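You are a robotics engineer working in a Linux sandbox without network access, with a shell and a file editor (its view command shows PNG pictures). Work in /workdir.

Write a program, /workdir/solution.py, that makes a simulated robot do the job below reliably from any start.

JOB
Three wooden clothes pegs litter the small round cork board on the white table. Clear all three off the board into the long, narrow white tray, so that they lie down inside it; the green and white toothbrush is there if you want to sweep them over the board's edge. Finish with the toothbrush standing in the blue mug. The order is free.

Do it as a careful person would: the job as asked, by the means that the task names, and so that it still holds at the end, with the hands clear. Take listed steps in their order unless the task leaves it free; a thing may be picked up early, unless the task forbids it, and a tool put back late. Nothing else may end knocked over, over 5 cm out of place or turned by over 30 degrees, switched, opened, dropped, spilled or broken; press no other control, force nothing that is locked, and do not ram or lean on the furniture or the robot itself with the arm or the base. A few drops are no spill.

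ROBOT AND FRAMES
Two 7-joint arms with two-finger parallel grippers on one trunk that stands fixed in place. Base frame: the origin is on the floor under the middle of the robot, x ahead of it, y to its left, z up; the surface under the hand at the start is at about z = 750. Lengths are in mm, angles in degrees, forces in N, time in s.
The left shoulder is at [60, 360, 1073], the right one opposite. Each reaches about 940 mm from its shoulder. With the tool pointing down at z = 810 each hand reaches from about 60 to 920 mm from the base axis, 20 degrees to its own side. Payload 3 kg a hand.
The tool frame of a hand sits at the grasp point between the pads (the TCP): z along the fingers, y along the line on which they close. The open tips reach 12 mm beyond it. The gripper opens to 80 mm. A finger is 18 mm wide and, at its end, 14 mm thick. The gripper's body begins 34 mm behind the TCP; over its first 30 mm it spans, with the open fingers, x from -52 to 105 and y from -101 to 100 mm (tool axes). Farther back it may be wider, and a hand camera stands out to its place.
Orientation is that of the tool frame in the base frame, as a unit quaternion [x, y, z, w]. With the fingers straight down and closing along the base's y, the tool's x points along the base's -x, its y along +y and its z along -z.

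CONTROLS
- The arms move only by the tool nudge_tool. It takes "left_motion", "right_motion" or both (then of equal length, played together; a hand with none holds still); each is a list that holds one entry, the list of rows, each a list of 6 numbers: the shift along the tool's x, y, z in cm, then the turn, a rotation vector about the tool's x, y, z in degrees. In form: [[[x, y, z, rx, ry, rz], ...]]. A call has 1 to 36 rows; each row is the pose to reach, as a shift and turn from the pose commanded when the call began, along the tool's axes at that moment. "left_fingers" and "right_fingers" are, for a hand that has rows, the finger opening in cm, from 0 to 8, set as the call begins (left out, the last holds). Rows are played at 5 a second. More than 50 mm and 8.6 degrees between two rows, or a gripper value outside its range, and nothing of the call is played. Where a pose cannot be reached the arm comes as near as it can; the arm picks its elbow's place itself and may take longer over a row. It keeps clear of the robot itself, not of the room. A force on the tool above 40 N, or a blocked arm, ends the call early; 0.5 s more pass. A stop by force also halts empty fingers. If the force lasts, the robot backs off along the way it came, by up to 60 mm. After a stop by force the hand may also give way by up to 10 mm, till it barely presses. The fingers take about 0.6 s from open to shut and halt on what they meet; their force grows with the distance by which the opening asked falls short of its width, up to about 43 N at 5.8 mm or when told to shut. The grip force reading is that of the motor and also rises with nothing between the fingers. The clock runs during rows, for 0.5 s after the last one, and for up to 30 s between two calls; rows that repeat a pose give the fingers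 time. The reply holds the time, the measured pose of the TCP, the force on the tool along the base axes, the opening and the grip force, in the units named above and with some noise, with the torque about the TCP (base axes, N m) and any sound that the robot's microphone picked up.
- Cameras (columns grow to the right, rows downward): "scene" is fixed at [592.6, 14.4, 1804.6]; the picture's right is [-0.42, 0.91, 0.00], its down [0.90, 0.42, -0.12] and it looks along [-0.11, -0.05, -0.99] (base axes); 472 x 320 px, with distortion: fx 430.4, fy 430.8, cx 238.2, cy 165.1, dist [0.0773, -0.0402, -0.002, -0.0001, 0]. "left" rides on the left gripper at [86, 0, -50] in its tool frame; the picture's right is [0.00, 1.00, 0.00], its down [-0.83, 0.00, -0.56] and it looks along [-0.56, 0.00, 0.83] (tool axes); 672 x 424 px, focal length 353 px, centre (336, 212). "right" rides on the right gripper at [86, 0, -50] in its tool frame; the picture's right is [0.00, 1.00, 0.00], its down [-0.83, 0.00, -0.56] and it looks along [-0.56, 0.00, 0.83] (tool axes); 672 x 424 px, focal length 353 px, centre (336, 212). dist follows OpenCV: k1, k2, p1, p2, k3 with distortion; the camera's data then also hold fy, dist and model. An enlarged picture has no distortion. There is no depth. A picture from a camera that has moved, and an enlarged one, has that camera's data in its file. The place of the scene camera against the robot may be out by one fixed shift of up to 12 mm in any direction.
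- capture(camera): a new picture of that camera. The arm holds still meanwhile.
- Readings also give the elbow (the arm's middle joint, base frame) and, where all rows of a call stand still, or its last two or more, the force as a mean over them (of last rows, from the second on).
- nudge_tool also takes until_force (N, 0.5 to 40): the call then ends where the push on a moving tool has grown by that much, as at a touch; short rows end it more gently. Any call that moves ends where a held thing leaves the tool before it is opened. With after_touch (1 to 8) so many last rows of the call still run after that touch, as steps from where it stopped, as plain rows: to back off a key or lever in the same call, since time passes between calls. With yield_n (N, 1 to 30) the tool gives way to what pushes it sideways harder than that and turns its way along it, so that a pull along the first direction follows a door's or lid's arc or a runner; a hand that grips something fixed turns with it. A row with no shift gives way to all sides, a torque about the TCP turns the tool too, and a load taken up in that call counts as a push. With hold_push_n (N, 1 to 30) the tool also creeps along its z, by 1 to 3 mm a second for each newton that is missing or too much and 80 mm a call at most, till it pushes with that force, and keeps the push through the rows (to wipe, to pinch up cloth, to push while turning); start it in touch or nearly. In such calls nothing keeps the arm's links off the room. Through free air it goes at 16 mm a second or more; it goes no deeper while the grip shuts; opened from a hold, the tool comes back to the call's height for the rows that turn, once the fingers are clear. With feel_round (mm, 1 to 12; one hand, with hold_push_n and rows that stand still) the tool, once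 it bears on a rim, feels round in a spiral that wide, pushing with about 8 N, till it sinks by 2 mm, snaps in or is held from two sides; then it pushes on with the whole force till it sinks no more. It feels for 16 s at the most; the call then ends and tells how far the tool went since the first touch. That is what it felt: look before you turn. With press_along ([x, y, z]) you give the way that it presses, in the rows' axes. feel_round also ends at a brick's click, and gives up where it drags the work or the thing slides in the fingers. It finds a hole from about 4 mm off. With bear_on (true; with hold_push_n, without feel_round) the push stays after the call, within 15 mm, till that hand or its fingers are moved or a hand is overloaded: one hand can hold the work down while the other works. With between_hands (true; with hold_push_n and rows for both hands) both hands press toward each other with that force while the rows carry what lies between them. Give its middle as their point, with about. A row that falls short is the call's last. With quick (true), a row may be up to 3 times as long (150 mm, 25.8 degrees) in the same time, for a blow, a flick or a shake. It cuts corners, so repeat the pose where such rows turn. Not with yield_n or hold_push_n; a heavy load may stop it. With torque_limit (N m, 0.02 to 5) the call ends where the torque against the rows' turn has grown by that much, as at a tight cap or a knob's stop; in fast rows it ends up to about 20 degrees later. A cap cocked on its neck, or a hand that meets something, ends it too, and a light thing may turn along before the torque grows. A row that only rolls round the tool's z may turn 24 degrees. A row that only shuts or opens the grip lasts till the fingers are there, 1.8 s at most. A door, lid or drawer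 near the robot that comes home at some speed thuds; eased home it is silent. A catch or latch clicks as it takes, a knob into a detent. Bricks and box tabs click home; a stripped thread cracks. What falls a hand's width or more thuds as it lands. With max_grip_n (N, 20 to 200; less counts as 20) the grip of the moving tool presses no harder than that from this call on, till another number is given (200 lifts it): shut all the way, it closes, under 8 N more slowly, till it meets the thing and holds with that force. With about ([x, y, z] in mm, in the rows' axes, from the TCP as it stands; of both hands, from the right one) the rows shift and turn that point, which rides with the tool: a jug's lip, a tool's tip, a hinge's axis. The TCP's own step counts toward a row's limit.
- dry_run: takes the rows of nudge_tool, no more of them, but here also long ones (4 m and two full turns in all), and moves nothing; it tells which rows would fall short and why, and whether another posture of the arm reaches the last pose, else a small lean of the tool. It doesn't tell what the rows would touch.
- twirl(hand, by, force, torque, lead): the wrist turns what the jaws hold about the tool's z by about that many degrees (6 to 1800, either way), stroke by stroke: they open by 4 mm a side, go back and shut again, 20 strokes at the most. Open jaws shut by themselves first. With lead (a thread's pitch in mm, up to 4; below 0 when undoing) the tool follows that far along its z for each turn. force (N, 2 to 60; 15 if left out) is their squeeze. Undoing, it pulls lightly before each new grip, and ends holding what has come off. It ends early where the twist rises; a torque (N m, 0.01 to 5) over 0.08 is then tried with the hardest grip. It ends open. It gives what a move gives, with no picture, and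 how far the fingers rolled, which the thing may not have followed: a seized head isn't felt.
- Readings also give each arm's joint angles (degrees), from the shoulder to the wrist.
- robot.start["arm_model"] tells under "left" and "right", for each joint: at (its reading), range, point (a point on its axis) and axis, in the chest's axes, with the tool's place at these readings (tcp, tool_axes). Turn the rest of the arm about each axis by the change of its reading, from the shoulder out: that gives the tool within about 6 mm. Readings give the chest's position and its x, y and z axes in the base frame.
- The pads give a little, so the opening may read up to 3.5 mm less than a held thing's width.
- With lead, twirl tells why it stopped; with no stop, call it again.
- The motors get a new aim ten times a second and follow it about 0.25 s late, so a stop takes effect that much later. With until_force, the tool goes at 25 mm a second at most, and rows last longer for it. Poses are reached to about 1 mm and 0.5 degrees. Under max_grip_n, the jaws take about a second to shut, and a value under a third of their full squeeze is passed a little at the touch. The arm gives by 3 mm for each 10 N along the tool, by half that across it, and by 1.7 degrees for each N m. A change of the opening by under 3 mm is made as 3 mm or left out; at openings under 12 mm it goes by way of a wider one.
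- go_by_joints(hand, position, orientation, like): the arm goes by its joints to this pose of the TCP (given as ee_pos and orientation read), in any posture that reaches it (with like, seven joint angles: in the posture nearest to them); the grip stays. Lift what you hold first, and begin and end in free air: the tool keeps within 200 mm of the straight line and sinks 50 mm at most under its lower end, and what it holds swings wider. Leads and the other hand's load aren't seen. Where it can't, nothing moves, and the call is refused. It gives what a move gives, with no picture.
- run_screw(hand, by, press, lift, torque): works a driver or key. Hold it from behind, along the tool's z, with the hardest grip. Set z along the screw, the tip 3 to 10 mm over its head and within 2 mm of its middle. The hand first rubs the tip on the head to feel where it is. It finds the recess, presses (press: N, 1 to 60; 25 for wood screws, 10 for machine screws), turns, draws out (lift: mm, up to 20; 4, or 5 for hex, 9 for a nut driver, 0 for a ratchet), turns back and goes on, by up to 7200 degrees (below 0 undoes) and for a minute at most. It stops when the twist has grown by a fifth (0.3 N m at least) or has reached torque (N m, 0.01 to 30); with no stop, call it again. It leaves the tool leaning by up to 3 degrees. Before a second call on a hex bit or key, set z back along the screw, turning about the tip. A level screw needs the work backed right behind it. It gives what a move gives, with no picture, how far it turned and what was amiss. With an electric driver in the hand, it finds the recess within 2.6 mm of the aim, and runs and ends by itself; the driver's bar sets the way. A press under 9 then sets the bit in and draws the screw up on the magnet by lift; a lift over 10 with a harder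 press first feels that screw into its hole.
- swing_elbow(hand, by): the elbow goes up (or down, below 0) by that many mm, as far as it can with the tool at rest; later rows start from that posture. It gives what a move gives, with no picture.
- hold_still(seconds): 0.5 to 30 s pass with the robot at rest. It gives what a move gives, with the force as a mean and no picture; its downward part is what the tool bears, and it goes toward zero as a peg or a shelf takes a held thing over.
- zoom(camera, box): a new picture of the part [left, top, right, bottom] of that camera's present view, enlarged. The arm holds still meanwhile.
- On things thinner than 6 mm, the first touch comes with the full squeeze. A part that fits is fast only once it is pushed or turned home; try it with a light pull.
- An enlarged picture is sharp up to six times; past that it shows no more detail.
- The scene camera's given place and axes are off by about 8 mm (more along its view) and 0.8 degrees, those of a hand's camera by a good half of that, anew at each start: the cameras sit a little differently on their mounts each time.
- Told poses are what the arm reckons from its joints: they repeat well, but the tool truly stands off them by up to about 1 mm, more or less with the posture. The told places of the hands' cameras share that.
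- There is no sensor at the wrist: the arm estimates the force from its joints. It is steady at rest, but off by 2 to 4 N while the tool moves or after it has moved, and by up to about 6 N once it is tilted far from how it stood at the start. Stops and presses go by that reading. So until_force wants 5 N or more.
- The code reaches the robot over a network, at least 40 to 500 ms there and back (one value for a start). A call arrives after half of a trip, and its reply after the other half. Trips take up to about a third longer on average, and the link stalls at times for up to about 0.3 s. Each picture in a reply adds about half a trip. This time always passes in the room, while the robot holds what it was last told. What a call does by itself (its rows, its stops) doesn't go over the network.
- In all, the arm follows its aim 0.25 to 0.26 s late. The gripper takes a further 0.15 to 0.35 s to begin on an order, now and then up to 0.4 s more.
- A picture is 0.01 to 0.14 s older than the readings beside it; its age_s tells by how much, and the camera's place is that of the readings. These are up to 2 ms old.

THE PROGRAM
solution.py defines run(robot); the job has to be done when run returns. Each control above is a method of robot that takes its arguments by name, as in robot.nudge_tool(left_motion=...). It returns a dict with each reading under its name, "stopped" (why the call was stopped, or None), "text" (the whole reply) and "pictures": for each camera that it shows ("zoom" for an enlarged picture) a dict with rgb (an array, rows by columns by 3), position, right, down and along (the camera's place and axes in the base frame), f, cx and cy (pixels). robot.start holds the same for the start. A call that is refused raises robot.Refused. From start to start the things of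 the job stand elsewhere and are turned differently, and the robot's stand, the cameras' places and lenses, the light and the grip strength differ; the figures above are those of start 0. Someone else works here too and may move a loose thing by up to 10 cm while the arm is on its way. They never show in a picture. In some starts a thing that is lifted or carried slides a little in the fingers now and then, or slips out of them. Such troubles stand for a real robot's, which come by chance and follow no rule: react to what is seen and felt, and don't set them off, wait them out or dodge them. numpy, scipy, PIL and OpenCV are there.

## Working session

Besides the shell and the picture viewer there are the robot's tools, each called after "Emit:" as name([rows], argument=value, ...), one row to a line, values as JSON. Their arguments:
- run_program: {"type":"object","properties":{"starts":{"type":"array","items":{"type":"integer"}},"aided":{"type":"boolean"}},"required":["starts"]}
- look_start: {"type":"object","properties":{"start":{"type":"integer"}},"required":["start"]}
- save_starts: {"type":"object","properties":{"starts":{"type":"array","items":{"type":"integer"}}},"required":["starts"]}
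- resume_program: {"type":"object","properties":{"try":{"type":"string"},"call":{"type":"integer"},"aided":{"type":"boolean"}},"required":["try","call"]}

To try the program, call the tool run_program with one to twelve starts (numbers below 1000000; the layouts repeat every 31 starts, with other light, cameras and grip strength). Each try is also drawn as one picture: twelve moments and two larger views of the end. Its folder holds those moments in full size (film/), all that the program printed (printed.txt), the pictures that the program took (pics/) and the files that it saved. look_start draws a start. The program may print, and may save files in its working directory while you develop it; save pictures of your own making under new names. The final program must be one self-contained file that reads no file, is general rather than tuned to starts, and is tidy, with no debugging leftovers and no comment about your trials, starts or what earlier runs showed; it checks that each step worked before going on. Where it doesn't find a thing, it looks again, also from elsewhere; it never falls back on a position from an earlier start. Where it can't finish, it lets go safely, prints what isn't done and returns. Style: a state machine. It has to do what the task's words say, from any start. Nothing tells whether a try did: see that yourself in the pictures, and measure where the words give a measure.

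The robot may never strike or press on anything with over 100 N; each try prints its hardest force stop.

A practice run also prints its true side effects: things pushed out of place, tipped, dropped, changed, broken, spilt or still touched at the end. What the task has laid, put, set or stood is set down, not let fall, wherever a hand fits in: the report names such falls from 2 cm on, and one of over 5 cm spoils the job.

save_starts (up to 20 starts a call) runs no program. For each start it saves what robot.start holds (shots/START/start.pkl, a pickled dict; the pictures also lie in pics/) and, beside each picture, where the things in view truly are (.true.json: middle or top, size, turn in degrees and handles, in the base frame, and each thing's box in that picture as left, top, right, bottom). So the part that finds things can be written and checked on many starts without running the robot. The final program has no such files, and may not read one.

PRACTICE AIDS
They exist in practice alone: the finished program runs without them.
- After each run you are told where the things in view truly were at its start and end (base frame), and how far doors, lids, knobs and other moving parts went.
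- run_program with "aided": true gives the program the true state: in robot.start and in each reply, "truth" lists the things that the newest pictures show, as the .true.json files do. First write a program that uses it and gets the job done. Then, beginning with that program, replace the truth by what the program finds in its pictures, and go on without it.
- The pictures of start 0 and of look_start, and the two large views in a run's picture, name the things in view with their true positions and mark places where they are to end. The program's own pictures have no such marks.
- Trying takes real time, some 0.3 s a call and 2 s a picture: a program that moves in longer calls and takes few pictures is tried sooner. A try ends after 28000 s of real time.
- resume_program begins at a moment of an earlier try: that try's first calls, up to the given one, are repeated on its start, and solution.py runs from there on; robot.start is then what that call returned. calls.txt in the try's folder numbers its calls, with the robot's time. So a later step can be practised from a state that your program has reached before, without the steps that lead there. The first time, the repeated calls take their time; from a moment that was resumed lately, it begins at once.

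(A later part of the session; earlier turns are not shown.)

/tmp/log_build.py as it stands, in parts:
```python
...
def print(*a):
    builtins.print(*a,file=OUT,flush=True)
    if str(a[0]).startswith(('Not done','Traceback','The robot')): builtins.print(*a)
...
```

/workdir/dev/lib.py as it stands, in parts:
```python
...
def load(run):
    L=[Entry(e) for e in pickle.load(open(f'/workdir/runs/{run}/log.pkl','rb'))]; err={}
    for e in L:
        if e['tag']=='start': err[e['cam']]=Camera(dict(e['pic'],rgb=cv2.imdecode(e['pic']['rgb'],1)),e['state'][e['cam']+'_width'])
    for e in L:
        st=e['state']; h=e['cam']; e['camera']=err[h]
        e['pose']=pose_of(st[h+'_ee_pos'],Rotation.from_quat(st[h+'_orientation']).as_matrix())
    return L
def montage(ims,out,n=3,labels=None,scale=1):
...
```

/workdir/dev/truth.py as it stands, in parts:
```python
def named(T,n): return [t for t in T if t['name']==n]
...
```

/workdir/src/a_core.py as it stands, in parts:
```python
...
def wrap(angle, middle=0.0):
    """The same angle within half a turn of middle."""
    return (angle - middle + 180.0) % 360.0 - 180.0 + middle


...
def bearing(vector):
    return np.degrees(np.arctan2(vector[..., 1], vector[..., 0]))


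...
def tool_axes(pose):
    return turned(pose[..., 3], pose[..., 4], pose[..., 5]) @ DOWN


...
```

```bash
cd /workdir/dev; cat > edge.py <<'E'
from lib import *
ims=[];lab=[]
for run,lo,hi in(('020_start21',176,292),('020_start26',185,312)):
    for e in load(run):
        if lo<=e['n']<=hi and e['tag'] in('LOOK_AT_MUG','CARRY_BRUSH','STAND_BRUSH','PICK_BRUSH'):
            t=named(e['truth'],'old toothbrush'); 
            if not t: print(e['n'],e['tag'],'no truth'); continue
            t=t[0]; A=tool_axes(e['pose']); c=(np.array(t['centre'])-e['pose'][:3])@A; h=(np.array(t['handles'][0])-e['pose'][:3])@A; d=c-h
            print(e['n'],e['tag'],e['pose'].round(),'w',e['state']['right_width'],'c',c.round(),'h',h.round(),'yaw',round(wrap(bearing(d),180)),'rise',round(np.degrees(np.arcsin(d[2]/np.linalg.norm(d)))),'hw',t['handles'][0],t['size'],t['foot_top_z'])
            if e['tag'] in('CARRY_BRUSH','STAND_BRUSH') and len(ims)<12: ims.append(e['view'].rgb.astype(np.uint8)); lab.append(f"{e['n']} {e['tag']}")
montage(ims,'m.png',4,lab,0.7)
E
python edge.py
```

```text
179 PICK_BRUSH [431.   3. 826.  -2.  28.  -0.] w 37.7 c [-11.   3.  72.] h [23. -1. 90.] yaw 173 rise -28 hw [369.0, 4.0, 757.0] [190.0, 15.0, 17.0] [748.0, 767.0]
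188 LOOK_AT_MUG [ 598.  -78. 1000.   75.   -0.    0.] w 6.2 c [17.  4. 19.] h [51. -1. 37.] yaw 172 rise -27 hw [586.0, -128.0, 963.0] [190.0, 15.0, 17.0] [930.0, 1032.0]
191 CARRY_BRUSH [702. -35. 986.  75. -19.  -0.] w 6.0 c [18.  4. 20.] h [50. -2. 37.] yaw 170 rise -28 hw [694.0, -70.0, 935.0] [190.0, 15.0, 17.0] [888.0, 1036.0]
195 STAND_BRUSH [701. -35. 870.  75. -19.   0.] w 5.5 c [19.  5. 11.] h [55. -0. -0.] yaw 172 rise 17 hw [688.0, -85.0, 853.0] [190.0, 15.0, 17.0] [844.0, 863.0]
199 LOOK_AT_MUG [ 601.  -79. 1001.   75.    0.    0.] w 5.2 c [20.  5. 11.] h [55. -1. -0.] yaw 171 rise 17 hw [587.0, -133.0, 1001.0] [190.0, 15.0, 17.0] [953.0, 1026.0]
202 CARRY_BRUSH [700. -36. 975.  75. -63.  -0.] w 5.5 c [20.  5. 12.] h [56. -1.  0.] yaw 171 rise 17 hw [695.0, -61.0, 925.0] [190.0, 15.0, 17.0] [879.0, 1025.0]
205 STAND_BRUSH [701. -36. 903.  75. -63.  -0.] w 5.2 c [18.  4.  8.] h [ 48.   0. -15.] yaw 172 rise 37 hw [692.0, -71.0, 867.0] [190.0, 15.0, 17.0] [836.0, 930.0]
209 LOOK_AT_MUG [ 601.  -80. 1000.   75.   -0.   -0.] w 5.2 c [18.  5.  8.] h [ 48.  -0. -15.] yaw 171 rise 37 hw [589.0, -126.0, 1015.0] [190.0, 15.0, 17.0] [927.0, 1057.0]
231 PICK_BRUSH [ 585. -110.  822.   74.    0.    0.] w 38.0 c [-10.   1.  65.] h [28. -2. 65.] yaw 175 rise 0 hw [579.0, -137.0, 757.0] [190.0, 15.0, 17.0] [748.0, 767.0]
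252 PICK_BRUSH [433.   2. 827.   1.  28.  -0.] w 37.7 c [-11.   2.  73.] h [23. -2. 91.] yaw 173 rise -28 hw [370.0, -2.0, 757.0] [190.0, 15.0, 17.0] [748.0, 767.0]
261 LOOK_AT_MUG [ 600.  -81. 1001.   75.    0.   -0.] w 6.2 c [18.  4. 20.] h [50. -1. 37.] yaw 172 rise -27 hw [588.0, -130.0, 964.0] [190.0, 15.0, 17.0] [931.0, 1032.0]
264 CARRY_BRUSH [ 702.  -29. 1010.   75.  -22.    0.] w 6.0 c [17.  4. 19.] h [51. -1. 37.] yaw 171 rise -27 hw [694.0, -61.0, 956.0] [190.0, 15.0, 17.0] [907.0, 1062.0]
268 STAND_BRUSH [701. -28. 896.  75. -22.  -0.] w 6.0 c [17.  4. 19.] h [51. -1. 37.] yaw 171 rise -27 hw [694.0, -60.0, 842.0] [190.0, 15.0, 17.0] [794.0, 948.0]
272 LOOK_AT_MUG [ 600.  -82. 1001.   75.   -0.    0.] w 6.0 c [17.  5. 20.] h [51. -1. 37.] yaw 170 rise -26 hw [588.0, -131.0, 964.0] [190.0, 15.0, 17.0] [931.0, 1032.0]
275 CARRY_BRUSH [ 701.  -28. 1010.   75.  -22.   -0.] w 6.0 c [18.  4. 19.] h [51. -1. 37.] yaw 171 rise -28 hw [694.0, -61.0, 957.0] [190.0, 15.0, 17.0] [909.0, 1063.0]
279 STAND_BRUSH [702. -27. 895.  75. -22.   0.] w 6.0 c [17.  5. 20.] h [51. -1. 37.] yaw 171 rise -27 hw [694.0, -59.0, 841.0] [190.0, 15.0, 17.0] [793.0, 947.0]
283 LOOK_AT_MUG [ 600.  -82. 1001.   75.    0.    0.] w 6.0 c [17.  4. 19.] h [51. -1. 37.] yaw 172 rise -28 hw [588.0, -132.0, 964.0] [190.0, 15.0, 17.0] [931.0, 1033.0]
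286 CARRY_BRUSH [ 701.  -27. 1010.   75.  -22.   -0.] w 6.0 c [18.  4. 20.] h [51. -2. 37.] yaw 171 rise -28 hw [694.0, -60.0, 956.0] [190.0, 15.0, 17.0] [908.0, 1062.0]
188 PICK_BRUSH [465. -42. 826.  -1.  28.  -0.] w 38.0 c [-11.  -4.  72.] h [23.  0. 89.] yaw 187 rise -26 hw [403.0, -41.0, 758.0] [190.0, 15.0, 17.0] [748.0, 766.0]
197 LOOK_AT_MUG [ 569.  -95. 1001.   75.   -0.   -0.] w 6.3 c [18. -4. 20.] h [52.  0. 37.] yaw 188 rise -27 hw [555.0, -145.0, 964.0] [190.0, 15.0, 17.0] [930.0, 1033.0]
200 CARRY_BRUSH [669. -54. 982.  75. -43.  -0.] w 6.3 c [17. -4. 19.] h [52.  1. 36.] yaw 189 rise -26 hw [664.0, -67.0, 920.0] [190.0, 15.0, 17.0] [864.0, 1048.0]
203 CARRY_BRUSH [670. -49. 985.  75. -14.   0.] w 6.3 c [18. -4. 19.] h [52.  1. 36.] yaw 188 rise -27 hw [659.0, -89.0, 937.0] [190.0, 15.0, 17.0] [892.0, 1032.0]
207 STAND_BRUSH [670. -49. 870.  75. -14.   0.] w 5.9 c [20. -4. 11.] h [57.  2.  3.] yaw 189 rise 12 hw [654.0, -102.0, 853.0] [190.0, 15.0, 17.0] [842.0, 866.0]
211 LOOK_AT_MUG [ 570.  -95. 1000.   75.   -0.   -0.] w 5.9 c [20. -5. 12.] h [57.  2.  4.] yaw 190 rise 12 hw [553.0, -150.0, 996.0] [190.0, 15.0, 17.0] [962.0, 1015.0]
214 CARRY_BRUSH [669. -52. 975.  75. -46.  -0.] w 5.9 c [20. -4. 12.] h [57.  1.  3.] yaw 188 rise 12 hw [659.0, -87.0, 932.0] [190.0, 15.0, 17.0] [892.0, 1014.0]
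233 PICK_BRUSH [678. -18. 914.  72.  28.   0.] w 38.4 c [ 5. -7. 74.] h [39. -3. 90.] yaw 186 rise -25 hw [657.0, -92.0, 852.0] [190.0, 15.0, 17.0] [839.0, 862.0]
242 LOOK_AT_MUG [ 569.  -94. 1001.   75.    0.   -0.] w 5.5 c [33. -5. 19.] h [68.  1. 35.] yaw 189 rise -25 hw [551.0, -160.0, 966.0] [190.0, 15.0, 17.0] [933.0, 1031.0]
245 CARRY_BRUSH [671. -42. 992.  75. -28.   0.] w 5.5 c [33. -4. 19.] h [67.  1. 36.] yaw 189 rise -26 hw [659.0, -83.0, 929.0] [190.0, 15.0, 17.0] [878.0, 1042.0]
248 STAND_BRUSH [672. -42. 905.  75. -28.   0.] w 5.3 c [37. -5.  6.] h [74.  1.  4.] yaw 188 rise 3 hw [655.0, -103.0, 866.0] [190.0, 15.0, 17.0] [833.0, 932.0]
252 LOOK_AT_MUG [ 569.  -96. 1001.   75.   -0.   -0.] w 5.3 c [38. -4.  6.] h [74.  1.  4.] yaw 188 rise 3 hw [548.0, -167.0, 997.0] [190.0, 15.0, 17.0] [983.0, 1008.0]
255 CARRY_BRUSH [671. -37. 986.  75. -50.  -0.] w 5.3 c [36. -5.  5.] h [74.  1.  3.] yaw 188 rise 3 hw [659.0, -81.0, 927.0] [190.0, 15.0, 17.0] [879.0, 1031.0]
258 STAND_BRUSH [671. -38. 892.  75. -50.  -0.] w 5.5 c [33. -4. -6.] h [ 66.   2. -25.] yaw 190 rise 29 hw [653.0, -98.0, 858.0] [190.0, 15.0, 17.0] [829.0, 913.0]
262 LOOK_AT_MUG [ 569.  -90. 1001.   75.    0.   -0.] w 5.3 c [34. -5. -7.] h [ 66.   1. -26.] yaw 190 rise 30 hw [551.0, -154.0, 1027.0] [190.0, 15.0, 17.0] [955.0, 1061.0]
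265 CARRY_BRUSH [672. -38. 986.  75. -50.  -0.] w 5.3 c [33. -4. -7.] h [ 66.   2. -25.] yaw 190 rise 29 hw [654.0, -97.0, 952.0] [190.0, 15.0, 17.0] [923.0, 1007.0]
281 PICK_BRUSH [461.   0. 826.  -2.  28.  -0.] w 80.0 c [-12.  -5.  71.] h [22. -1. 88.] yaw 187 rise -26 hw [400.0, 2.0, 758.0] [190.0, 15.0, 17.0] [748.0, 766.0]
290 LOOK_AT_MUG [ 577.  -34. 1000.  -90.    0.    0.] w 80.0 c [18. -4. 20.] h [52.  2. 37.] yaw 190 rise -26 hw [579.0, 18.0, 963.0] [190.0, 15.0, 17.0] [929.0, 1032.0]
293 CARRY_BRUSH [ 662. -105.  985.  -90.  -12.   -0.] w 80.0 c [18. -4. 20.] h [51.  1. 37.] yaw 190 rise -26 hw [664.0, -62.0, 938.0] [190.0, 15.0, 17.0] [894.0, 1029.0]
297 STAND_BRUSH [ 662. -103.  869.  -90.  -12.    0.] w 80.0 c [20. -4. 12.] h [57.  2.  4.] yaw 189 rise 12 hw [664.0, -48.0, 853.0] [190.0, 15.0, 17.0] [843.0, 864.0]
301 LOOK_AT_MUG [ 578.  -34. 1000.  -90.   -0.    0.] w 80.0 c [20. -3. 12.] h [57.  2.  4.] yaw 188 rise 12 hw [579.0, 23.0, 996.0] [190.0, 15.0, 17.0] [962.0, 1014.0]
304 CARRY_BRUSH [ 662. -100.  979.  -90.  -49.   -0.] w 80.0 c [20. -4. 12.] h [57.  2.  4.] yaw 189 rise 11 hw [664.0, -66.0, 933.0] [190.0, 15.0, 17.0] [891.0, 1021.0]
307 STAND_BRUSH [ 662. -101.  885.  -90.  -49.    0.] w 80.0 c [19. -4.  8.] h [ 49.   1. -16.] yaw 191 rise 38 hw [664.0, -57.0, 858.0] [190.0, 15.0, 17.0] [837.0, 894.0]
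```

View /workdir/view/m.png

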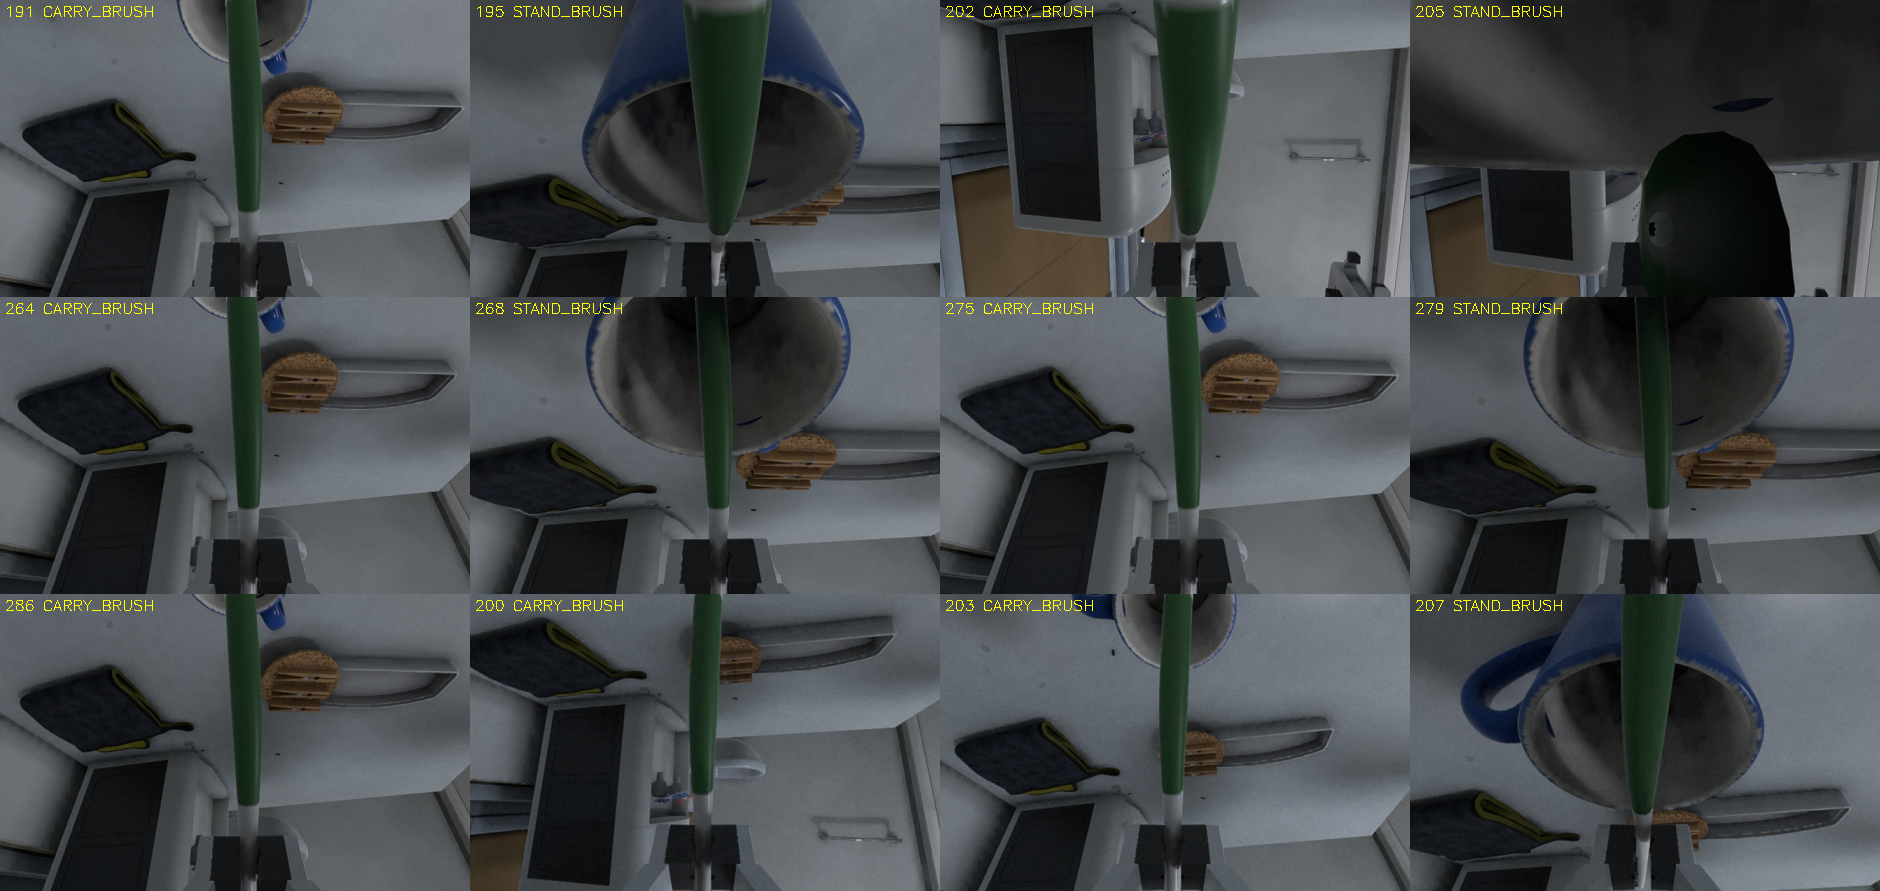

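```bash
cd /workdir; wc -l src/*.py; cat dev/build.sh; cat dev/edge.py; grep -n "^def \|^class " src/c_vision.py
```

```text
  451 src/a_core.py
  134 src/b_camera.py
  523 src/c_vision.py
  302 src/d_plan.py
  430 src/e_job.py
 1840 total
#!/bin/bash
cd /workdir
case $1 in
inject) cat src/*.py dev/logger.py dev/inject.py > solution.py; echo "$2" >> solution.py;;
log) cat src/*.py dev/logger.py > solution.py;;
final) cat src/*.py > solution.py;;
esac
python -m py_compile solution.py && wc -l solution.py
from lib import *
ims=[];lab=[]
for run,lo,hi in(('020_start21',176,292),('020_start26',185,312)):
    for e in load(run):
        if lo<=e['n']<=hi and e['tag'] in('LOOK_AT_MUG','CARRY_BRUSH','STAND_BRUSH','PICK_BRUSH'):
            t=named(e['truth'],'old toothbrush'); 
            if not t: print(e['n'],e['tag'],'no truth'); continue
            t=t[0]; A=tool_axes(e['pose']); c=(np.array(t['centre'])-e['pose'][:3])@A; h=(np.array(t['handles'][0])-e['pose'][:3])@A; d=c-h
            print(e['n'],e['tag'],e['pose'].round(),'w',e['state']['right_width'],'c',c.round(),'h',h.round(),'yaw',round(wrap(bearing(d),180)),'rise',round(np.degrees(np.arcsin(d[2]/np.linalg.norm(d)))),'hw',t['handles'][0],t['size'],t['foot_top_z'])
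            if e['tag'] in('CARRY_BRUSH','STAND_BRUSH') and len(ims)<12: ims.append(e['view'].rgb.astype(np.uint8)); lab.append(f"{e['n']} {e['tag']}")
montage(ims,'m.png',4,lab,0.7)
5:def climb(score, start, strides):
15:def sheet(half_x, half_y, cell):
21:def ring(radius, z=0.0, count=24):
25:def merged(maps):
30:def table_map(views, colour, z, cell=4.0):
36:def peaks(scores, apart, count):
46:def blobs(views, colour, z, radius, count):
54:class BrightLines:
76:class Silhouette:
134:def find_board(views):
146:def tray_outline():
156:def find_tray(views, board, guess, least):
177:def mug_shape(parameters):
182:def find_mug(views, guess=None):
199:def shows_mug(view, mug):
211:def peg_patterns():
224:class Peg(Bar):
270:def peg_sightings(view):
292:def find_pegs(views, room):
308:def refit_peg(view, peg):
327:class BandSilhouette(Silhouette):
344:def brush_balls(brush):
348:def brush_at(band_middle, yaw, rise=0.0):
352:def past_sprayer(views, room):
358:def band_sightings(views):
382:def neck_contrast(views, brush):
393:def could_rest(room, brush):
404:def find_brush(views, room):
425:def stands_in_mug(views, room, brush):
438:def refit_brush(view, room, brush):
447:def brush_in_room(held, pose):
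452:def refit_held(view, pose, held):
480:def find_sprayer(views):
495:def find_jug(views):
505:def find_dispenser(views):
514:def table_bounds(views):
```

```bash
cd /workdir; cat src/a_core.py src/b_camera.py
```

```text
"""Clear the clothes pegs off the cork board into the tray and stand the toothbrush in the mug.

Lengths are in mm and angles in degrees, in the base frame. A pose is [x, y, z, yaw, pitch, roll]
of a tool: with all angles zero the fingers point down and the hand's camera is on the robot's
side; a positive pitch raises the camera's side.
"""
from collections import Counter, namedtuple
from copy import copy
from enum import Enum, auto
from itertools import product

import cv2
import numpy as np
from scipy import ndimage
from scipy.optimize import minimize
from scipy.spatial.transform import Rotation

# Sizes of the things, and the heights at which they rest.
TABLE = 750.0
TRAY_FLOOR, TRAY_RIM, TRAY_HALF_LENGTH, TRAY_HALF_WIDTH = 753.0, 773.0, 111.0, 35.0
BOARD_TOP, BOARD_RADIUS = 779.0, 50.0
PEG_COUNT, PEG_SIZE = 3, np.array([72.0, 12.4, 10.0])
MUG_FLOOR, MUG_RIM, MUG_RADIUS = 758.0, 845.0, 39.0
BRUSH_HALF_LENGTH, BRUSH_AXIS = 95.0, 754.5

# The hand, in its tool frame.
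DOWN = np.diag([-1.0, 1.0, -1.0])
CAMERA_AT = np.array([86.4, 0.0, -50.0])
CAMERA_AXES = np.array([[0, 1, 0], [-0.8268, 0, -0.5625], [-0.5625, 0, 0.8268]]).T
CAMERA_DOWN_PITCH = 34.0
WIDE_OPEN = 80.0
UP = np.array([0.0, 0.0, 1.0, 0.0, 0.0, 0.0])

ROOM_TO_TRAVEL, ROOM_TO_WORK = 15.0, 3.0
TOUCH_FORCE = 7.0


# ---------------------------------------------------------------- geometry

def wrap(angle, middle=0.0):
    """The same angle within half a turn of middle."""
    return (angle - middle + 180.0) % 360.0 - 180.0 + middle


def heading(yaw):
    """Level unit vector(s) at that yaw."""
    a = np.radians(yaw)
    return np.stack([np.cos(a), np.sin(a), np.zeros_like(a)], -1)


def bearing(vector):
    return np.degrees(np.arctan2(vector[..., 1], vector[..., 0]))


def turned(yaw, pitch=0.0, roll=0.0):
    """Rotation matrix (or matrices) from yaw, pitch and roll."""
    angles = np.stack(np.broadcast_arrays(yaw, pitch, roll), -1)
    return Rotation.from_euler('ZYX', angles, degrees=True).as_matrix()


def tool_axes(pose):
    return turned(pose[..., 3], pose[..., 4], pose[..., 5]) @ DOWN


def pose_of(position, axes):
    return np.r_[position, Rotation.from_matrix(axes @ DOWN).as_euler('ZYX', degrees=True)]


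def placed(points, pose):
    """Points of the tool frame in the base frame, for one pose or many."""
    return points @ np.swapaxes(tool_axes(pose), -1, -2) + pose[..., None, :3]


def grid(*values):
    """All combinations of these values, one in each row."""
    return np.stack(np.meshgrid(*values, indexing='ij'), -1).reshape(-1, len(values)).astype(float)


def balls(radius, xs, ys, zs):
    return grid(xs, ys, zs, [radius])


def steps(way, step=40.0, turn=7.0):
    """Closely spaced poses along a list of poses, with a short rest at each corner."""
    poses = []
    for a, b in zip(way[:-1], way[1:]):
        count = max(np.linalg.norm((b - a)[:3]) / step, np.abs((b - a)[3:]).sum() / turn, 1.0)
        poses.extend(np.linspace(a, b, int(np.ceil(count)) + 1))
    return np.array(poses[1:])


HAND_BALLS = np.concatenate([
    balls(8, [-14, 14], np.linspace(-94, 94, 13), [-42, -70, -102]),
    balls(9, [-43], [-10, 10], [-52, -75]),
    balls(11, [81, 97], [-9, 9], [-52, -72]),
    balls(14, [38, 60], [0], [-84]),
    balls(46, [0], [0], [-140, -180, -225]),
    balls(32, [-45, 45], [-45, 45], [-125])])


def finger_points(opening):
    """Points on the tips and edges of both fingers."""
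    tip = grid(np.linspace(-8.8, 8.8, 6), np.linspace(0, 14, 5), [12])
    flanks = [(x, y, z) for x in (-8.8, 0, 8.8)
              for z, thickness in ((5, 14), (-2, 14), (-7, 14), (-11, 19), (-17, 21), (-25, 26))
              for y in (0, thickness)]
    finger = np.r_[tip, flanks] + [0, opening / 2, 0]
    return np.r_[finger, finger * [1, -1, 1]]


class Bar:
    """A long thing: its middle, the yaw of its x axis and how far that axis rises."""

    def __init__(self, centre, yaw, rise=0.0):
        self.centre, self.yaw, self.rise = np.array(centre, float), float(yaw), float(rise)
        self.axes = turned(self.yaw, -self.rise)

    def points(self, own):
        """Points of its own frame in the base frame."""
        return np.asarray(own, float) @ self.axes.T + self.centre

    def own(self, points):
        return (points - self.centre) @ self.axes

    def shift_to(self, other, pose):
        """How a pose has to change to keep its place on this thing if the thing is really at other."""
        return np.r_[other.points(self.own(pose[:3])) - pose[:3], other.yaw - self.yaw, 0, 0]


class Tray(Bar):
    """The tray. In its frame the straight wall is on the +y side and the bowed one on the -y side."""

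    def __init__(self, x, y, yaw):
        super().__init__([x, y, 0.0], yaw)

    @staticmethod
    def bow(x):
        return 0.00195 * x ** 2 - TRAY_HALF_WIDTH

    def depth(self, points):
        """How far points lie inside the line of the rim."""
        x, y, _ = np.moveaxis(self.own(points), -1, 0)
        return np.minimum.reduce([TRAY_HALF_LENGTH - np.abs(x), TRAY_HALF_WIDTH - y, y - self.bow(x)])

    def height(self, points):
        depth = self.depth(points)
        return np.where(depth < -2, TABLE, np.interp(depth, [1.5, 5.0], [TRAY_RIM, TRAY_FLOOR]))


Mug = namedtuple('Mug', 'centre handle_yaw')
# An upright box with rounded corners; a low one is something that the fingers work in and around.
Solid = namedtuple('Solid', 'x y yaw half_x half_y radius bottom top low', defaults=(False,))
TRUNK = Solid(0, 0, 0, 110, 360, 20, 0, 1100)


def distance_to(solids, spheres):
    """The gap between each sphere (x, y, z, radius) and the nearest solid."""
    nearest = np.full(spheres.shape[:-1], np.inf)
    for s in solids:
        cos, sin, _ = heading(s.yaw)
        dx, dy = spheres[..., 0] - s.x, spheres[..., 1] - s.y
        a, b = np.abs(dx * cos + dy * sin) - s.half_x, np.abs(dy * cos - dx * sin) - s.half_y
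        side = np.hypot(np.maximum(a, 0), np.maximum(b, 0)) + np.minimum(np.maximum(a, b), 0) - s.radius
        over = np.maximum(s.bottom - spheres[..., 2], spheres[..., 2] - s.top)
        gap = np.hypot(np.maximum(side, 0), np.maximum(over, 0)) + np.minimum(np.maximum(side, over), 0)
        nearest = np.minimum(nearest, gap)
    return nearest - spheres[..., 3]


# ---------------------------------------------------------------- the arms

class Arm:
    """One arm: its kinematics, its latest readings, its moves and its camera."""

    def __init__(self, robot, side):
        self.robot, self.side = robot, side
        model = robot.start['arm_model'][side]
        chest, chest_axes = np.array(robot.start['chest position']), np.array(robot.start['chest axes'])
        self.zero, self.limits = np.radians(model['at']), np.radians(model['range'])
        self.axes = np.array(model['axis']) @ chest_axes
        self.axes /= np.linalg.norm(self.axes, axis=1, keepdims=True)
        self.pivots = np.array(model['point']) @ chest_axes + chest
        self.tcp = np.array(model['tcp']) @ chest_axes + chest
        self.tool = Rotation.from_matrix((np.array(model['tool_axes']) @ chest_axes).T).as_matrix()
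        self.shoulder = self.pivots[0]
        self.free_roll = np.sign(self.axes[6, 2]) * np.mean(model['range'][6])
        self.rest = np.array([480.0, np.sign(self.shoulder[1]) * 340.0, 1180.0, 0.0, 0.0, 0.0])
        self.pose, self.gripping = np.zeros(6), False
        self.read(robot.start)
        self.first_pose = self.pose
        self.camera = Camera(robot.start['pictures'][side], self.width)

    def read(self, reply):
        axes = Rotation.from_quat(reply[self.side + '_orientation']).as_matrix()
        pose = pose_of(reply[self.side + '_ee_pos'], axes)
        pose[3] = wrap(pose[3], self.pose[3])
        self.pose = pose
        self.joints = np.radians(reply[self.side + '_joint angles'])
        self.width = reply[self.side + '_width']

    def easy_yaw(self, position):
        """The yaw that leaves the wrist the most roll either way at that place."""
        return bearing(position[..., :3] - self.shoulder) + self.free_roll

    def unwound(self, pose):
        """The same pose with its yaw counted so that the wrist can roll there."""
        return np.r_[pose[:3], wrap(pose[3], self.easy_yaw(pose)), pose[4:]]

    def chain(self, joints):
        """The tool's position and axes, and each joint's axis and pivot."""
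        turns = Rotation.from_rotvec(self.axes * (joints - self.zero)[:, None]).as_matrix()
        turn, shift, axes, pivots = np.eye(3), np.zeros(3), [], []
        for axis, pivot, own_turn in zip(self.axes, self.pivots, turns):
            axes.append(turn @ axis)
            pivots.append(turn @ pivot + shift)
            turn = turn @ own_turn
            shift = pivots[-1] - turn @ pivot
        return turn @ self.tcp + shift, turn @ self.tool, np.array(axes), np.array(pivots)

    def solve(self, joints, poses):
        """Yield the joint angles at each pose, with whether the pose is reached in comfort."""
        low, high = self.limits[:, 0] + np.radians(7), self.limits[:, 1] - np.radians(7)
        low[3], low[5] = np.radians(25), np.radians(10)  # the elbow and the wrist stay bent
        low, high = np.minimum(low, joints - 0.02), np.maximum(high, joints + 0.02)
        for pose, wanted in zip(poses, tool_axes(poses)):
            for _ in range(2):
                tcp, tool, axes, pivots = self.chain(joints)
                jacobian = np.r_[np.cross(axes, tcp - pivots).T / 300, axes.T]
                error = np.r_[(pose[:3] - tcp) / 300, Rotation.from_matrix(wanted @ tool.T).as_rotvec()]
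                change = jacobian.T @ np.linalg.solve(jacobian @ jacobian.T + 1e-4 * np.eye(6), error)
                joints = joints + change
            yield joints, np.abs(change).max() < 0.05 and (joints > low).all() and (joints < high).all()

    def follow(self, joints, poses):
        """The joint angles along these poses, or None if one of them is not reached in comfort."""
        track = []
        for joints, reached in self.solve(joints, poses):
            if not reached:
                return None
            track.append(joints)
        return track

    def reaches(self, pose):
        return list(self.solve(self.zero, steps([self.first_pose, pose], 50.0, 10.0)))[-1][1]

    def link_balls(self, joints):
        """Spheres that enclose the arm from the shoulder to the wrist."""
        _, _, axes, pivots = self.chain(joints)
        elbow, wrist = pivots[3], pivots[4]
        middles = np.r_[np.linspace(pivots[0], pivots[2], 4), np.linspace(elbow, wrist, 7),
                        elbow + np.outer([-65, 65], axes[3]), wrist + np.outer([-45, 45], axes[5])]
        return np.c_[middles, np.repeat([70.0, 65.0, 45.0], [11, 2, 2])]

    def solids(self):
        """The arm as it stands, as obstacles for the other one."""
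        hand = np.r_[balls(65, [0], [-70, 0, 70], [-45]), balls(70, [0], [0], [-140, -220]),
                     balls(50, [88], [0], [-60])]
        hand[:, :3] = placed(hand[:, :3], self.pose)
        return [Solid(x, y, 0, 0, 0, r, z - r, z + r)
                for x, y, z, r in np.r_[hand, self.link_balls(self.joints)]]

    def move(self, *way, opening=None, step=40.0, **options):
        """Move through these poses; returns why the move was stopped early, or None."""
        if opening is not None:
            options[self.side + '_fingers'], self.gripping = float(opening) / 10, opening == 0
        poses = steps([self.pose, *way], step)
        while len(poses):
            axes = tool_axes(self.pose)
            turns = Rotation.from_matrix(axes.T @ tool_axes(poses[:36])).as_rotvec(degrees=True)
            count = int(np.argmax(np.r_[np.linalg.norm(turns, axis=1) > 160, True]))
            rows = np.c_[(poses[:count, :3] - self.pose[:3]) @ axes / 10, turns[:count]]
            reply = self.robot.nudge_tool(**{self.side + '_motion': [rows.tolist()]}, **options)
            self.read(reply)
            if reply['stopped']:
                return reply['stopped']
            poses = poses[count:]
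        return None

    def feel(self, *way, step=5.0):
        """Move slowly through these poses until something is touched."""
        self.move(*way, step=step, until_force=TOUCH_FORCE)

    def lower(self, goal, beyond):
        """Sink to goal and that far beyond it, the last part very slowly, until something is touched."""
        self.feel(goal + UP * 6)
        if self.near(goal + UP * 6, 2.5):
            self.feel(goal - UP * beyond, step=1.0)

    def grip(self, opening):
        """Set the fingers and wait for them; if they are stopped, go on a little higher."""
        if self.move(self.pose, self.pose, opening=opening):
            self.move(self.pose + UP, self.pose + UP, opening=opening)

    def near(self, pose, slack=4.0):
        miss = pose - self.pose
        return np.linalg.norm(miss[:3]) < slack and np.abs(miss[3:]).max() < slack

    def look(self):
        self.read(self.robot.hold_still(seconds=0.5))
        return View(self.robot.capture(camera=self.side)['pictures'][self.side], self.camera, self.width)


# A move to goal with the fingers that far open and the spheres of load in hand. A leg of work
# goes straight and lets the fingers near the low things; any other may take a way round.
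Leg = namedtuple('Leg', 'goal opening work load', defaults=(False, None))


class Room:
    """What is known of the things around the robot, and the ways that keep clear of them."""

    def __init__(self, arms):
        self.arms = arms
        self.tray = self.board = self.mug = self.brush = self.table_front = None
        self.pegs, self.bystanders, self.sprayers = [], [], []

    def without(self, peg):
        room = copy(self)
        room.pegs = [other for other in self.pegs if other is not peg]
        return room

    def level_under(self, point):
        """The height of the board, the tray's floor or the table under a point."""
        if np.linalg.norm((point - self.board)[:2]) < BOARD_RADIUS:
            return self.board[2]
        return TRAY_FLOOR if self.tray.depth(point) > 0 else TABLE

    def solids(self, arm=None, brush=True):
        """Everything that this arm must keep clear of."""
        solids = [Solid(600, 0, 0, 2000, 2000, 0, 0, TABLE, True), TRUNK, *self.bystanders]
        for other in self.arms:
            if arm is not None and other is not arm:
                solids += other.solids()
        if self.tray is not None:
            solids.append(Solid(*self.tray.centre[:2], self.tray.yaw, 105, 29, 8, 0, TRAY_RIM, True))
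        if self.board is not None:
            solids.append(Solid(*self.board[:2], 0, 0, 0, BOARD_RADIUS, 0, self.board[2], True))
        for peg in self.pegs:
            top = peg.centre[2] + 6 + 36 * abs(peg.axes[2, 0])
            solids.append(Solid(*peg.centre[:2], peg.yaw, 36, 6, 0, 0, top, True))
        if brush and self.brush is not None:
            for x, y, z in self.brush.points(grid(np.linspace(-85, 85, 8), [0], [3])):
                solids.append(Solid(x, y, 0, 0, 0, 12, 0, z + 9, True))
        if self.mug is not None:
            centre, yaw = self.mug
            solids.append(Solid(*centre[:2], 0, 0, 0, MUG_RADIUS, 0, MUG_RIM))
            solids.append(Solid(*(centre + 50 * heading(yaw))[:2], yaw, 17, 3, 11, 0, MUG_RIM - 10))
        return solids

    def in_sight(self, target, pose):
        """Whether nothing tall stands between target and the camera of a hand at this pose."""
        ray = np.linspace(placed(CAMERA_AT[None], pose)[0], target, 30)[:-1]
        return distance_to([s for s in self.solids() if not s.low], np.c_[ray, np.zeros(len(ray))]).min() > 0

    def clearance(self, arm, poses, leg):
        """The least gap between the hand (with its load) and anything else, at each pose."""
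        solids = self.solids(arm)
        slim = finger_points(leg.opening)[::3]
        slim = np.c_[slim, np.zeros(len(slim))]
        if leg.load is not None:
            slim = np.r_[slim, leg.load]
        gaps = []
        for spheres, obstacles in ((HAND_BALLS, solids),
                                   (slim, [s for s in solids if not (leg.work and s.low)])):
            points = placed(spheres[:, :3], poses)
            radii = np.broadcast_to(spheres[:, 3:], (*points.shape[:-1], 1))
            gaps.append(distance_to(obstacles, np.concatenate([points, radii], -1)).min(-1))
        return np.minimum(*gaps)

    @staticmethod
    def ways(start, leg):
        """Ways from start to the leg's goal, the shortest first."""
        goal = leg.goal
        yield [goal]
        if leg.work:
            return
        bottom, top = sorted((start[2], goal[2]))
        higher = [z for z in (900, 960, 1020, 1080, 1150, 1230) if z > top + 20]
        lower = [z for z in (1080, 1000, 920, bottom) if bottom <= z < top - 20]
        for height in (top, *higher, *lower):
            out, back = start + UP * (height - start[2]), goal + UP * (height - goal[2])
            yield [out, back, goal]
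            yield [back, goal]
            yield [np.r_[out[:4], 0, 0], back, goal]
            yield [out, np.r_[back[:3], out[3:]], back, goal]
            yield [out, np.r_[out[:3], back[3:]], back, goal]
            for x, y in ((480, (out[1] + back[1]) / 2), (420, 0)):
                nearer = np.r_[x, y, height]
                yield [(start + out) / 2, np.r_[nearer, out[3:]], np.r_[nearer, back[3:]], back, goal]
                yield [out, np.r_[nearer, (out[3] + back[3]) / 2, 5, 0], back, goal]

    def route(self, arm, leg, start=None, joints=None):
        """A clear way for this leg and the joint angles at its end, or None."""
        if start is None:
            start, joints = arm.pose, arm.joints
        at_start, at_goal = self.clearance(arm, np.array([start, leg.goal]), leg)
        if at_goal < ROOM_TO_WORK:
            return None
        wanted = min(ROOM_TO_WORK if leg.work else ROOM_TO_TRAVEL, at_start - 1, at_goal - 1)
        best, best_gap = None, min(ROOM_TO_WORK, at_start - 1) - 1e-6
        for way in self.ways(start, leg):
            poses = steps([start, *way], 25.0)
            gap = self.clearance(arm, poses, leg).min()
            track = arm.follow(joints, poses) if gap > best_gap else None
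            if track is None:
                continue
            links = np.array([arm.link_balls(q)[4:] for q in track])
            gap = min(gap, distance_to(self.solids(arm), links).min())
            if gap > best_gap:
                best, best_gap = (way, track[-1]), gap
            if gap >= wanted:
                break
        return best

    def feasible(self, arm, legs):
        """Whether the arm can make these legs one after the other."""
        if any(self.clearance(arm, leg.goal, leg) < ROOM_TO_WORK or not arm.reaches(leg.goal) for leg in legs[::-1]):
            return False
        pose, joints = arm.pose, arm.joints
        for leg in legs:
            found = self.route(arm, leg, pose, joints)
            if found is None:
                return False
            pose, joints = leg.goal, found[1]
        return True


class Relief:
    """A map of heights about a place, a little widened: how low fingers and pegs can go."""
    REACH = 320

    def __init__(self, room, middle):
        self.corner = np.round(middle[:2]) - self.REACH
        x, y = np.mgrid[:2 * self.REACH, :2 * self.REACH] + self.corner[:, None, None]
        points = np.stack([x, y, np.zeros_like(x)], -1)
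        fixed = np.full(x.shape, TABLE)
        if room.tray is not None:
            fixed = room.tray.height(points)
            fixed[np.hypot(x - room.board[0], y - room.board[1]) < BOARD_RADIUS] = room.board[2]
        self.fixed = ndimage.grey_dilation(fixed, footprint=np.hypot(*np.mgrid[-2:3, -2:3]) <= 2)
        self.all = self.fixed.copy()
        for peg in room.pegs:
            top = peg.points(grid(np.arange(-37, 37.1, 0.5), np.arange(-7, 7.1, 0.5), [5]))
            np.maximum.at(self.all, self.cells(top), top[:, 2])

    def cells(self, points):
        cells = np.clip(np.rint(points[..., :2] - self.corner).astype(int), 0, 2 * self.REACH - 1)
        return cells[..., 0], cells[..., 1]

    def lift(self, points, pegs=True):
        """How far each set of points must rise to be clear (below zero: how far it could sink)."""
        return ((self.all if pegs else self.fixed)[self.cells(points)] - points[..., 2]).max(-1)


# ---------------------------------------------------------------- the hand cameras

# The outline of a finger pad as its camera sees it: x, y from the pad's face, and z.
PAD_OUTLINE = np.array([
    (8.9, -0.1, 10.3), (9.2, 9.3, 10.2), (9.5, 9.2, -5.1), (9.1, 7.8, -5.6), (-7.1, 7.6, -5.7),
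    (-7.7, -0.3, -5.2), (-8.5, 0.0, 1.6), (-4.9, 0.1, 1.9), (-8.5, 0.0, 6.2), (-8.9, 0.2, 8.6),
    (-6.7, -0.1, 11.4), (-2.5, -0.1, 12.8), (2.3, 0.3, 11.0), (3.0, 0.0, 12.6), (6.3, -0.2, 12.2)])
FINGER_HULL = np.r_[grid([-10, 10], [-1, 15], [13, -8]), grid([-11, 11], [0, 48], [-50])]


def sample(image, pixels, outside=np.nan):
    """The image's values at pixels (column, row), interpolated."""
    return ndimage.map_coordinates(image, [pixels[..., 1], pixels[..., 0]], order=1, cval=outside)


def calibrate(picture, opening):
    """The shift and turn of a hand camera on its mount, from where it sees the open pads."""
    grey = cv2.GaussianBlur(picture['rgb'].astype(np.float32).mean(2), (0, 0), 0.7) + 20
    points, ahead, sides = [], [], []
    for side in (-1, 1):
        corners = (PAD_OUTLINE + [0, opening / 2, 0]) * [1, side, 1]
        for a, b in zip(corners, np.roll(corners, -1, 0)):
            count = int(np.linalg.norm(b - a))
            if count >= 3:
                points.extend(np.linspace(a, b, count + 1)[1:-1])
                ahead.extend(np.linspace(a, b, count + 1)[2:])
                sides.extend([side] * (count - 1))
    points, ahead = ((np.array(p) - CAMERA_AT) @ CAMERA_AXES for p in (points, ahead))

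    def pixels(seen):
        return seen[..., :2] / seen[..., 2:] * picture['f'] + [picture['cx'] - 0.5, picture['cy'] - 0.5]

    def outline(error):
        return pixels((points - error[:3]) @ Rotation.from_rotvec(error[3:], degrees=True).as_matrix())

    tangents = pixels(ahead) - pixels(points)
    outward = tangents[:, ::-1] * [1, -1] * (np.array(sides) / np.linalg.norm(tangents, axis=1))[:, None]
    shifts = grid(np.arange(-10, 10.1, 0.6), np.arange(-10, 10.1, 0.6), np.arange(-21, 21.1, 1.5))
    at, out = pixels(points[::3] - shifts[:, None]), 3 * outward[::3]
    contrast = np.clip(np.log(sample(grey, at + out) / sample(grey, at - out)), -0.4, 0.4)
    error = np.r_[shifts[np.nan_to_num(contrast, nan=0.1).mean(1).argmax()], 0, 0, 0]
    usual = np.array([8, 8, 12, 0.3, 0.3, 0.3])
    for reach in (5, 3, 2, 2):
        at, offsets = outline(error), np.arange(-reach, reach + 0.01, 0.25)
        line, out = at[:, None] + offsets[:, None] * outward[:, None], 0.75 * outward[:, None]
        edge = np.nan_to_num(sample(grey, line + out) - sample(grey, line - out))
        found = (edge.max(1) > 6) & (edge.argmax(1) % (len(offsets) - 1) > 0)
        peak = np.clip(edge - 0.7 * edge.max(1, keepdims=True), 0, None) + 1e-9
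        miss = (peak * offsets).sum(1) / peak.sum(1)
        slopes = np.stack([((outline(error + d) - at) * outward).sum(1) for d in 1e-3 * np.eye(6)], 1) * 1e3
        weight = found / np.hypot(1, 3 * miss / reach)
        error = error + np.linalg.lstsq(np.r_[slopes * weight[:, None], np.diag(1 / usual)],
                                        np.r_[miss * weight, -error / usual], rcond=None)[0]
    return error if (found & (np.abs(miss) < 1)).mean() > 0.4 else np.zeros(6)


class Camera:
    """A hand camera: how it sits on its mount and what colour it sees grey things in."""

    def __init__(self, picture, opening):
        self.error = calibrate(picture, opening)
        rgb = picture['rgb'].reshape(-1, 3) + 1.0
        self.white = np.median(rgb / rgb.mean(1, keepdims=True), 0).astype(np.float32)


def ramp(values, low, high):
    return np.clip((values - low) / (high - low), 0, 1)


class View:
    """A picture of a hand camera, with the camera's corrected place and maps of what it shows.

    The maps are NaN where the fingers hide the view."""

    def __init__(self, picture, camera, opening):
        told = Rotation.from_matrix(np.stack([picture[k] for k in ('right', 'down', 'along')], 1))
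        self.position = np.array(picture['position']) + told.apply(camera.error[:3])
        self.axes = (told * Rotation.from_rotvec(camera.error[3:], degrees=True)).as_matrix()
        self.focal, self.middle = picture['f'], np.array([picture['cx'], picture['cy']]) - 0.5
        rgb = cv2.GaussianBlur(picture['rgb'] / camera.white, (0, 0), 0.7)
        hidden = np.zeros(rgb.shape[:2], np.uint8)
        for side in (-1, 1):
            finger = (FINGER_HULL + [0, opening / 2, 0]) * [1, side, 1]
            self.paint(hidden, self.pixels(told.apply((finger - CAMERA_AT) @ CAMERA_AXES) + picture['position']), 1)
        rgb[hidden > 0] = np.nan
        floor = 0.08 * np.nanmedian(rgb)
        red, green, blue = np.moveaxis(np.log(rgb + floor), 2, 0)
        self.light = np.log(rgb.mean(2) + floor)
        self.wood = np.log(np.maximum(rgb[..., 0] - rgb[..., 2], 0) + 2 * floor)
        self.orange = ramp(red - blue, 0.2, 0.5) * ramp(red - green, 0.1, 0.2) * ramp(green - blue, 0.05, 0.15)
        self.red = ramp(red - green, 0.3, 0.6) * ramp(blue - green, -0.2, -0.1)
        self.green = ramp(green - np.maximum(red, blue), 0.08, 0.32)
        self.blue = ramp(blue - np.maximum(red, green - 0.2), 0.2, 0.6)
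        self.white = np.where(self.orange + self.green + self.blue < 0.2, self.light, np.nan)

    def pixels(self, points):
        seen = (points - self.position) @ self.axes
        return seen[..., :2] / np.maximum(seen[..., 2:], 1.0) * self.focal + self.middle

    def at(self, name, points):
        """The values of that map at a two-way array of points; NaN where they are out of view."""
        return cv2.remap(getattr(self, name), self.pixels(points).astype(np.float32), None,
                         cv2.INTER_LINEAR, borderValue=np.nan)

    def on_level(self, pixels, z):
        """Where the rays through these pixels meet the level z."""
        rays = np.concatenate([(pixels - self.middle) / self.focal, np.ones_like(pixels[..., :1])], -1)
        rays = rays @ self.axes.T
        return self.position + rays * (z - self.position[2]) / np.minimum(rays[..., 2:], -1e-3)

    def without(self, parts):
        """A copy in which what is green is unknown behind these convex parts, and behind wood or cork."""
        view, hidden = copy(self), (self.orange > 0.5).astype(np.uint8)
        for points in parts:
            ahead = points[(points - self.position) @ self.axes[:, 2] > 10]
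            if len(ahead) > 2:
                self.paint(hidden, self.pixels(ahead), 1)
        view.green = np.where(hidden, np.float32(np.nan), self.green)
        return view

    @staticmethod
    def paint(canvas, pixels, value):
        """Fill the convex hull of these pixels."""
        corners = np.rint(np.clip(pixels, -1500, 1500) * 16).astype(np.int32)
        cv2.fillConvexPoly(canvas, cv2.convexHull(corners), value, shift=4)


def view_pose(target, distance, yaw, pitch=CAMERA_DOWN_PITCH):
    """The pose from which the hand camera has target in the middle of what the fingers leave free."""
    pose = np.array([0.0, 0.0, 0.0, yaw, pitch, 0.0])
    pose[:3] = target - tool_axes(pose) @ (CAMERA_AT + CAMERA_AXES @ [0, -0.12 * distance, distance])
    return pose
```

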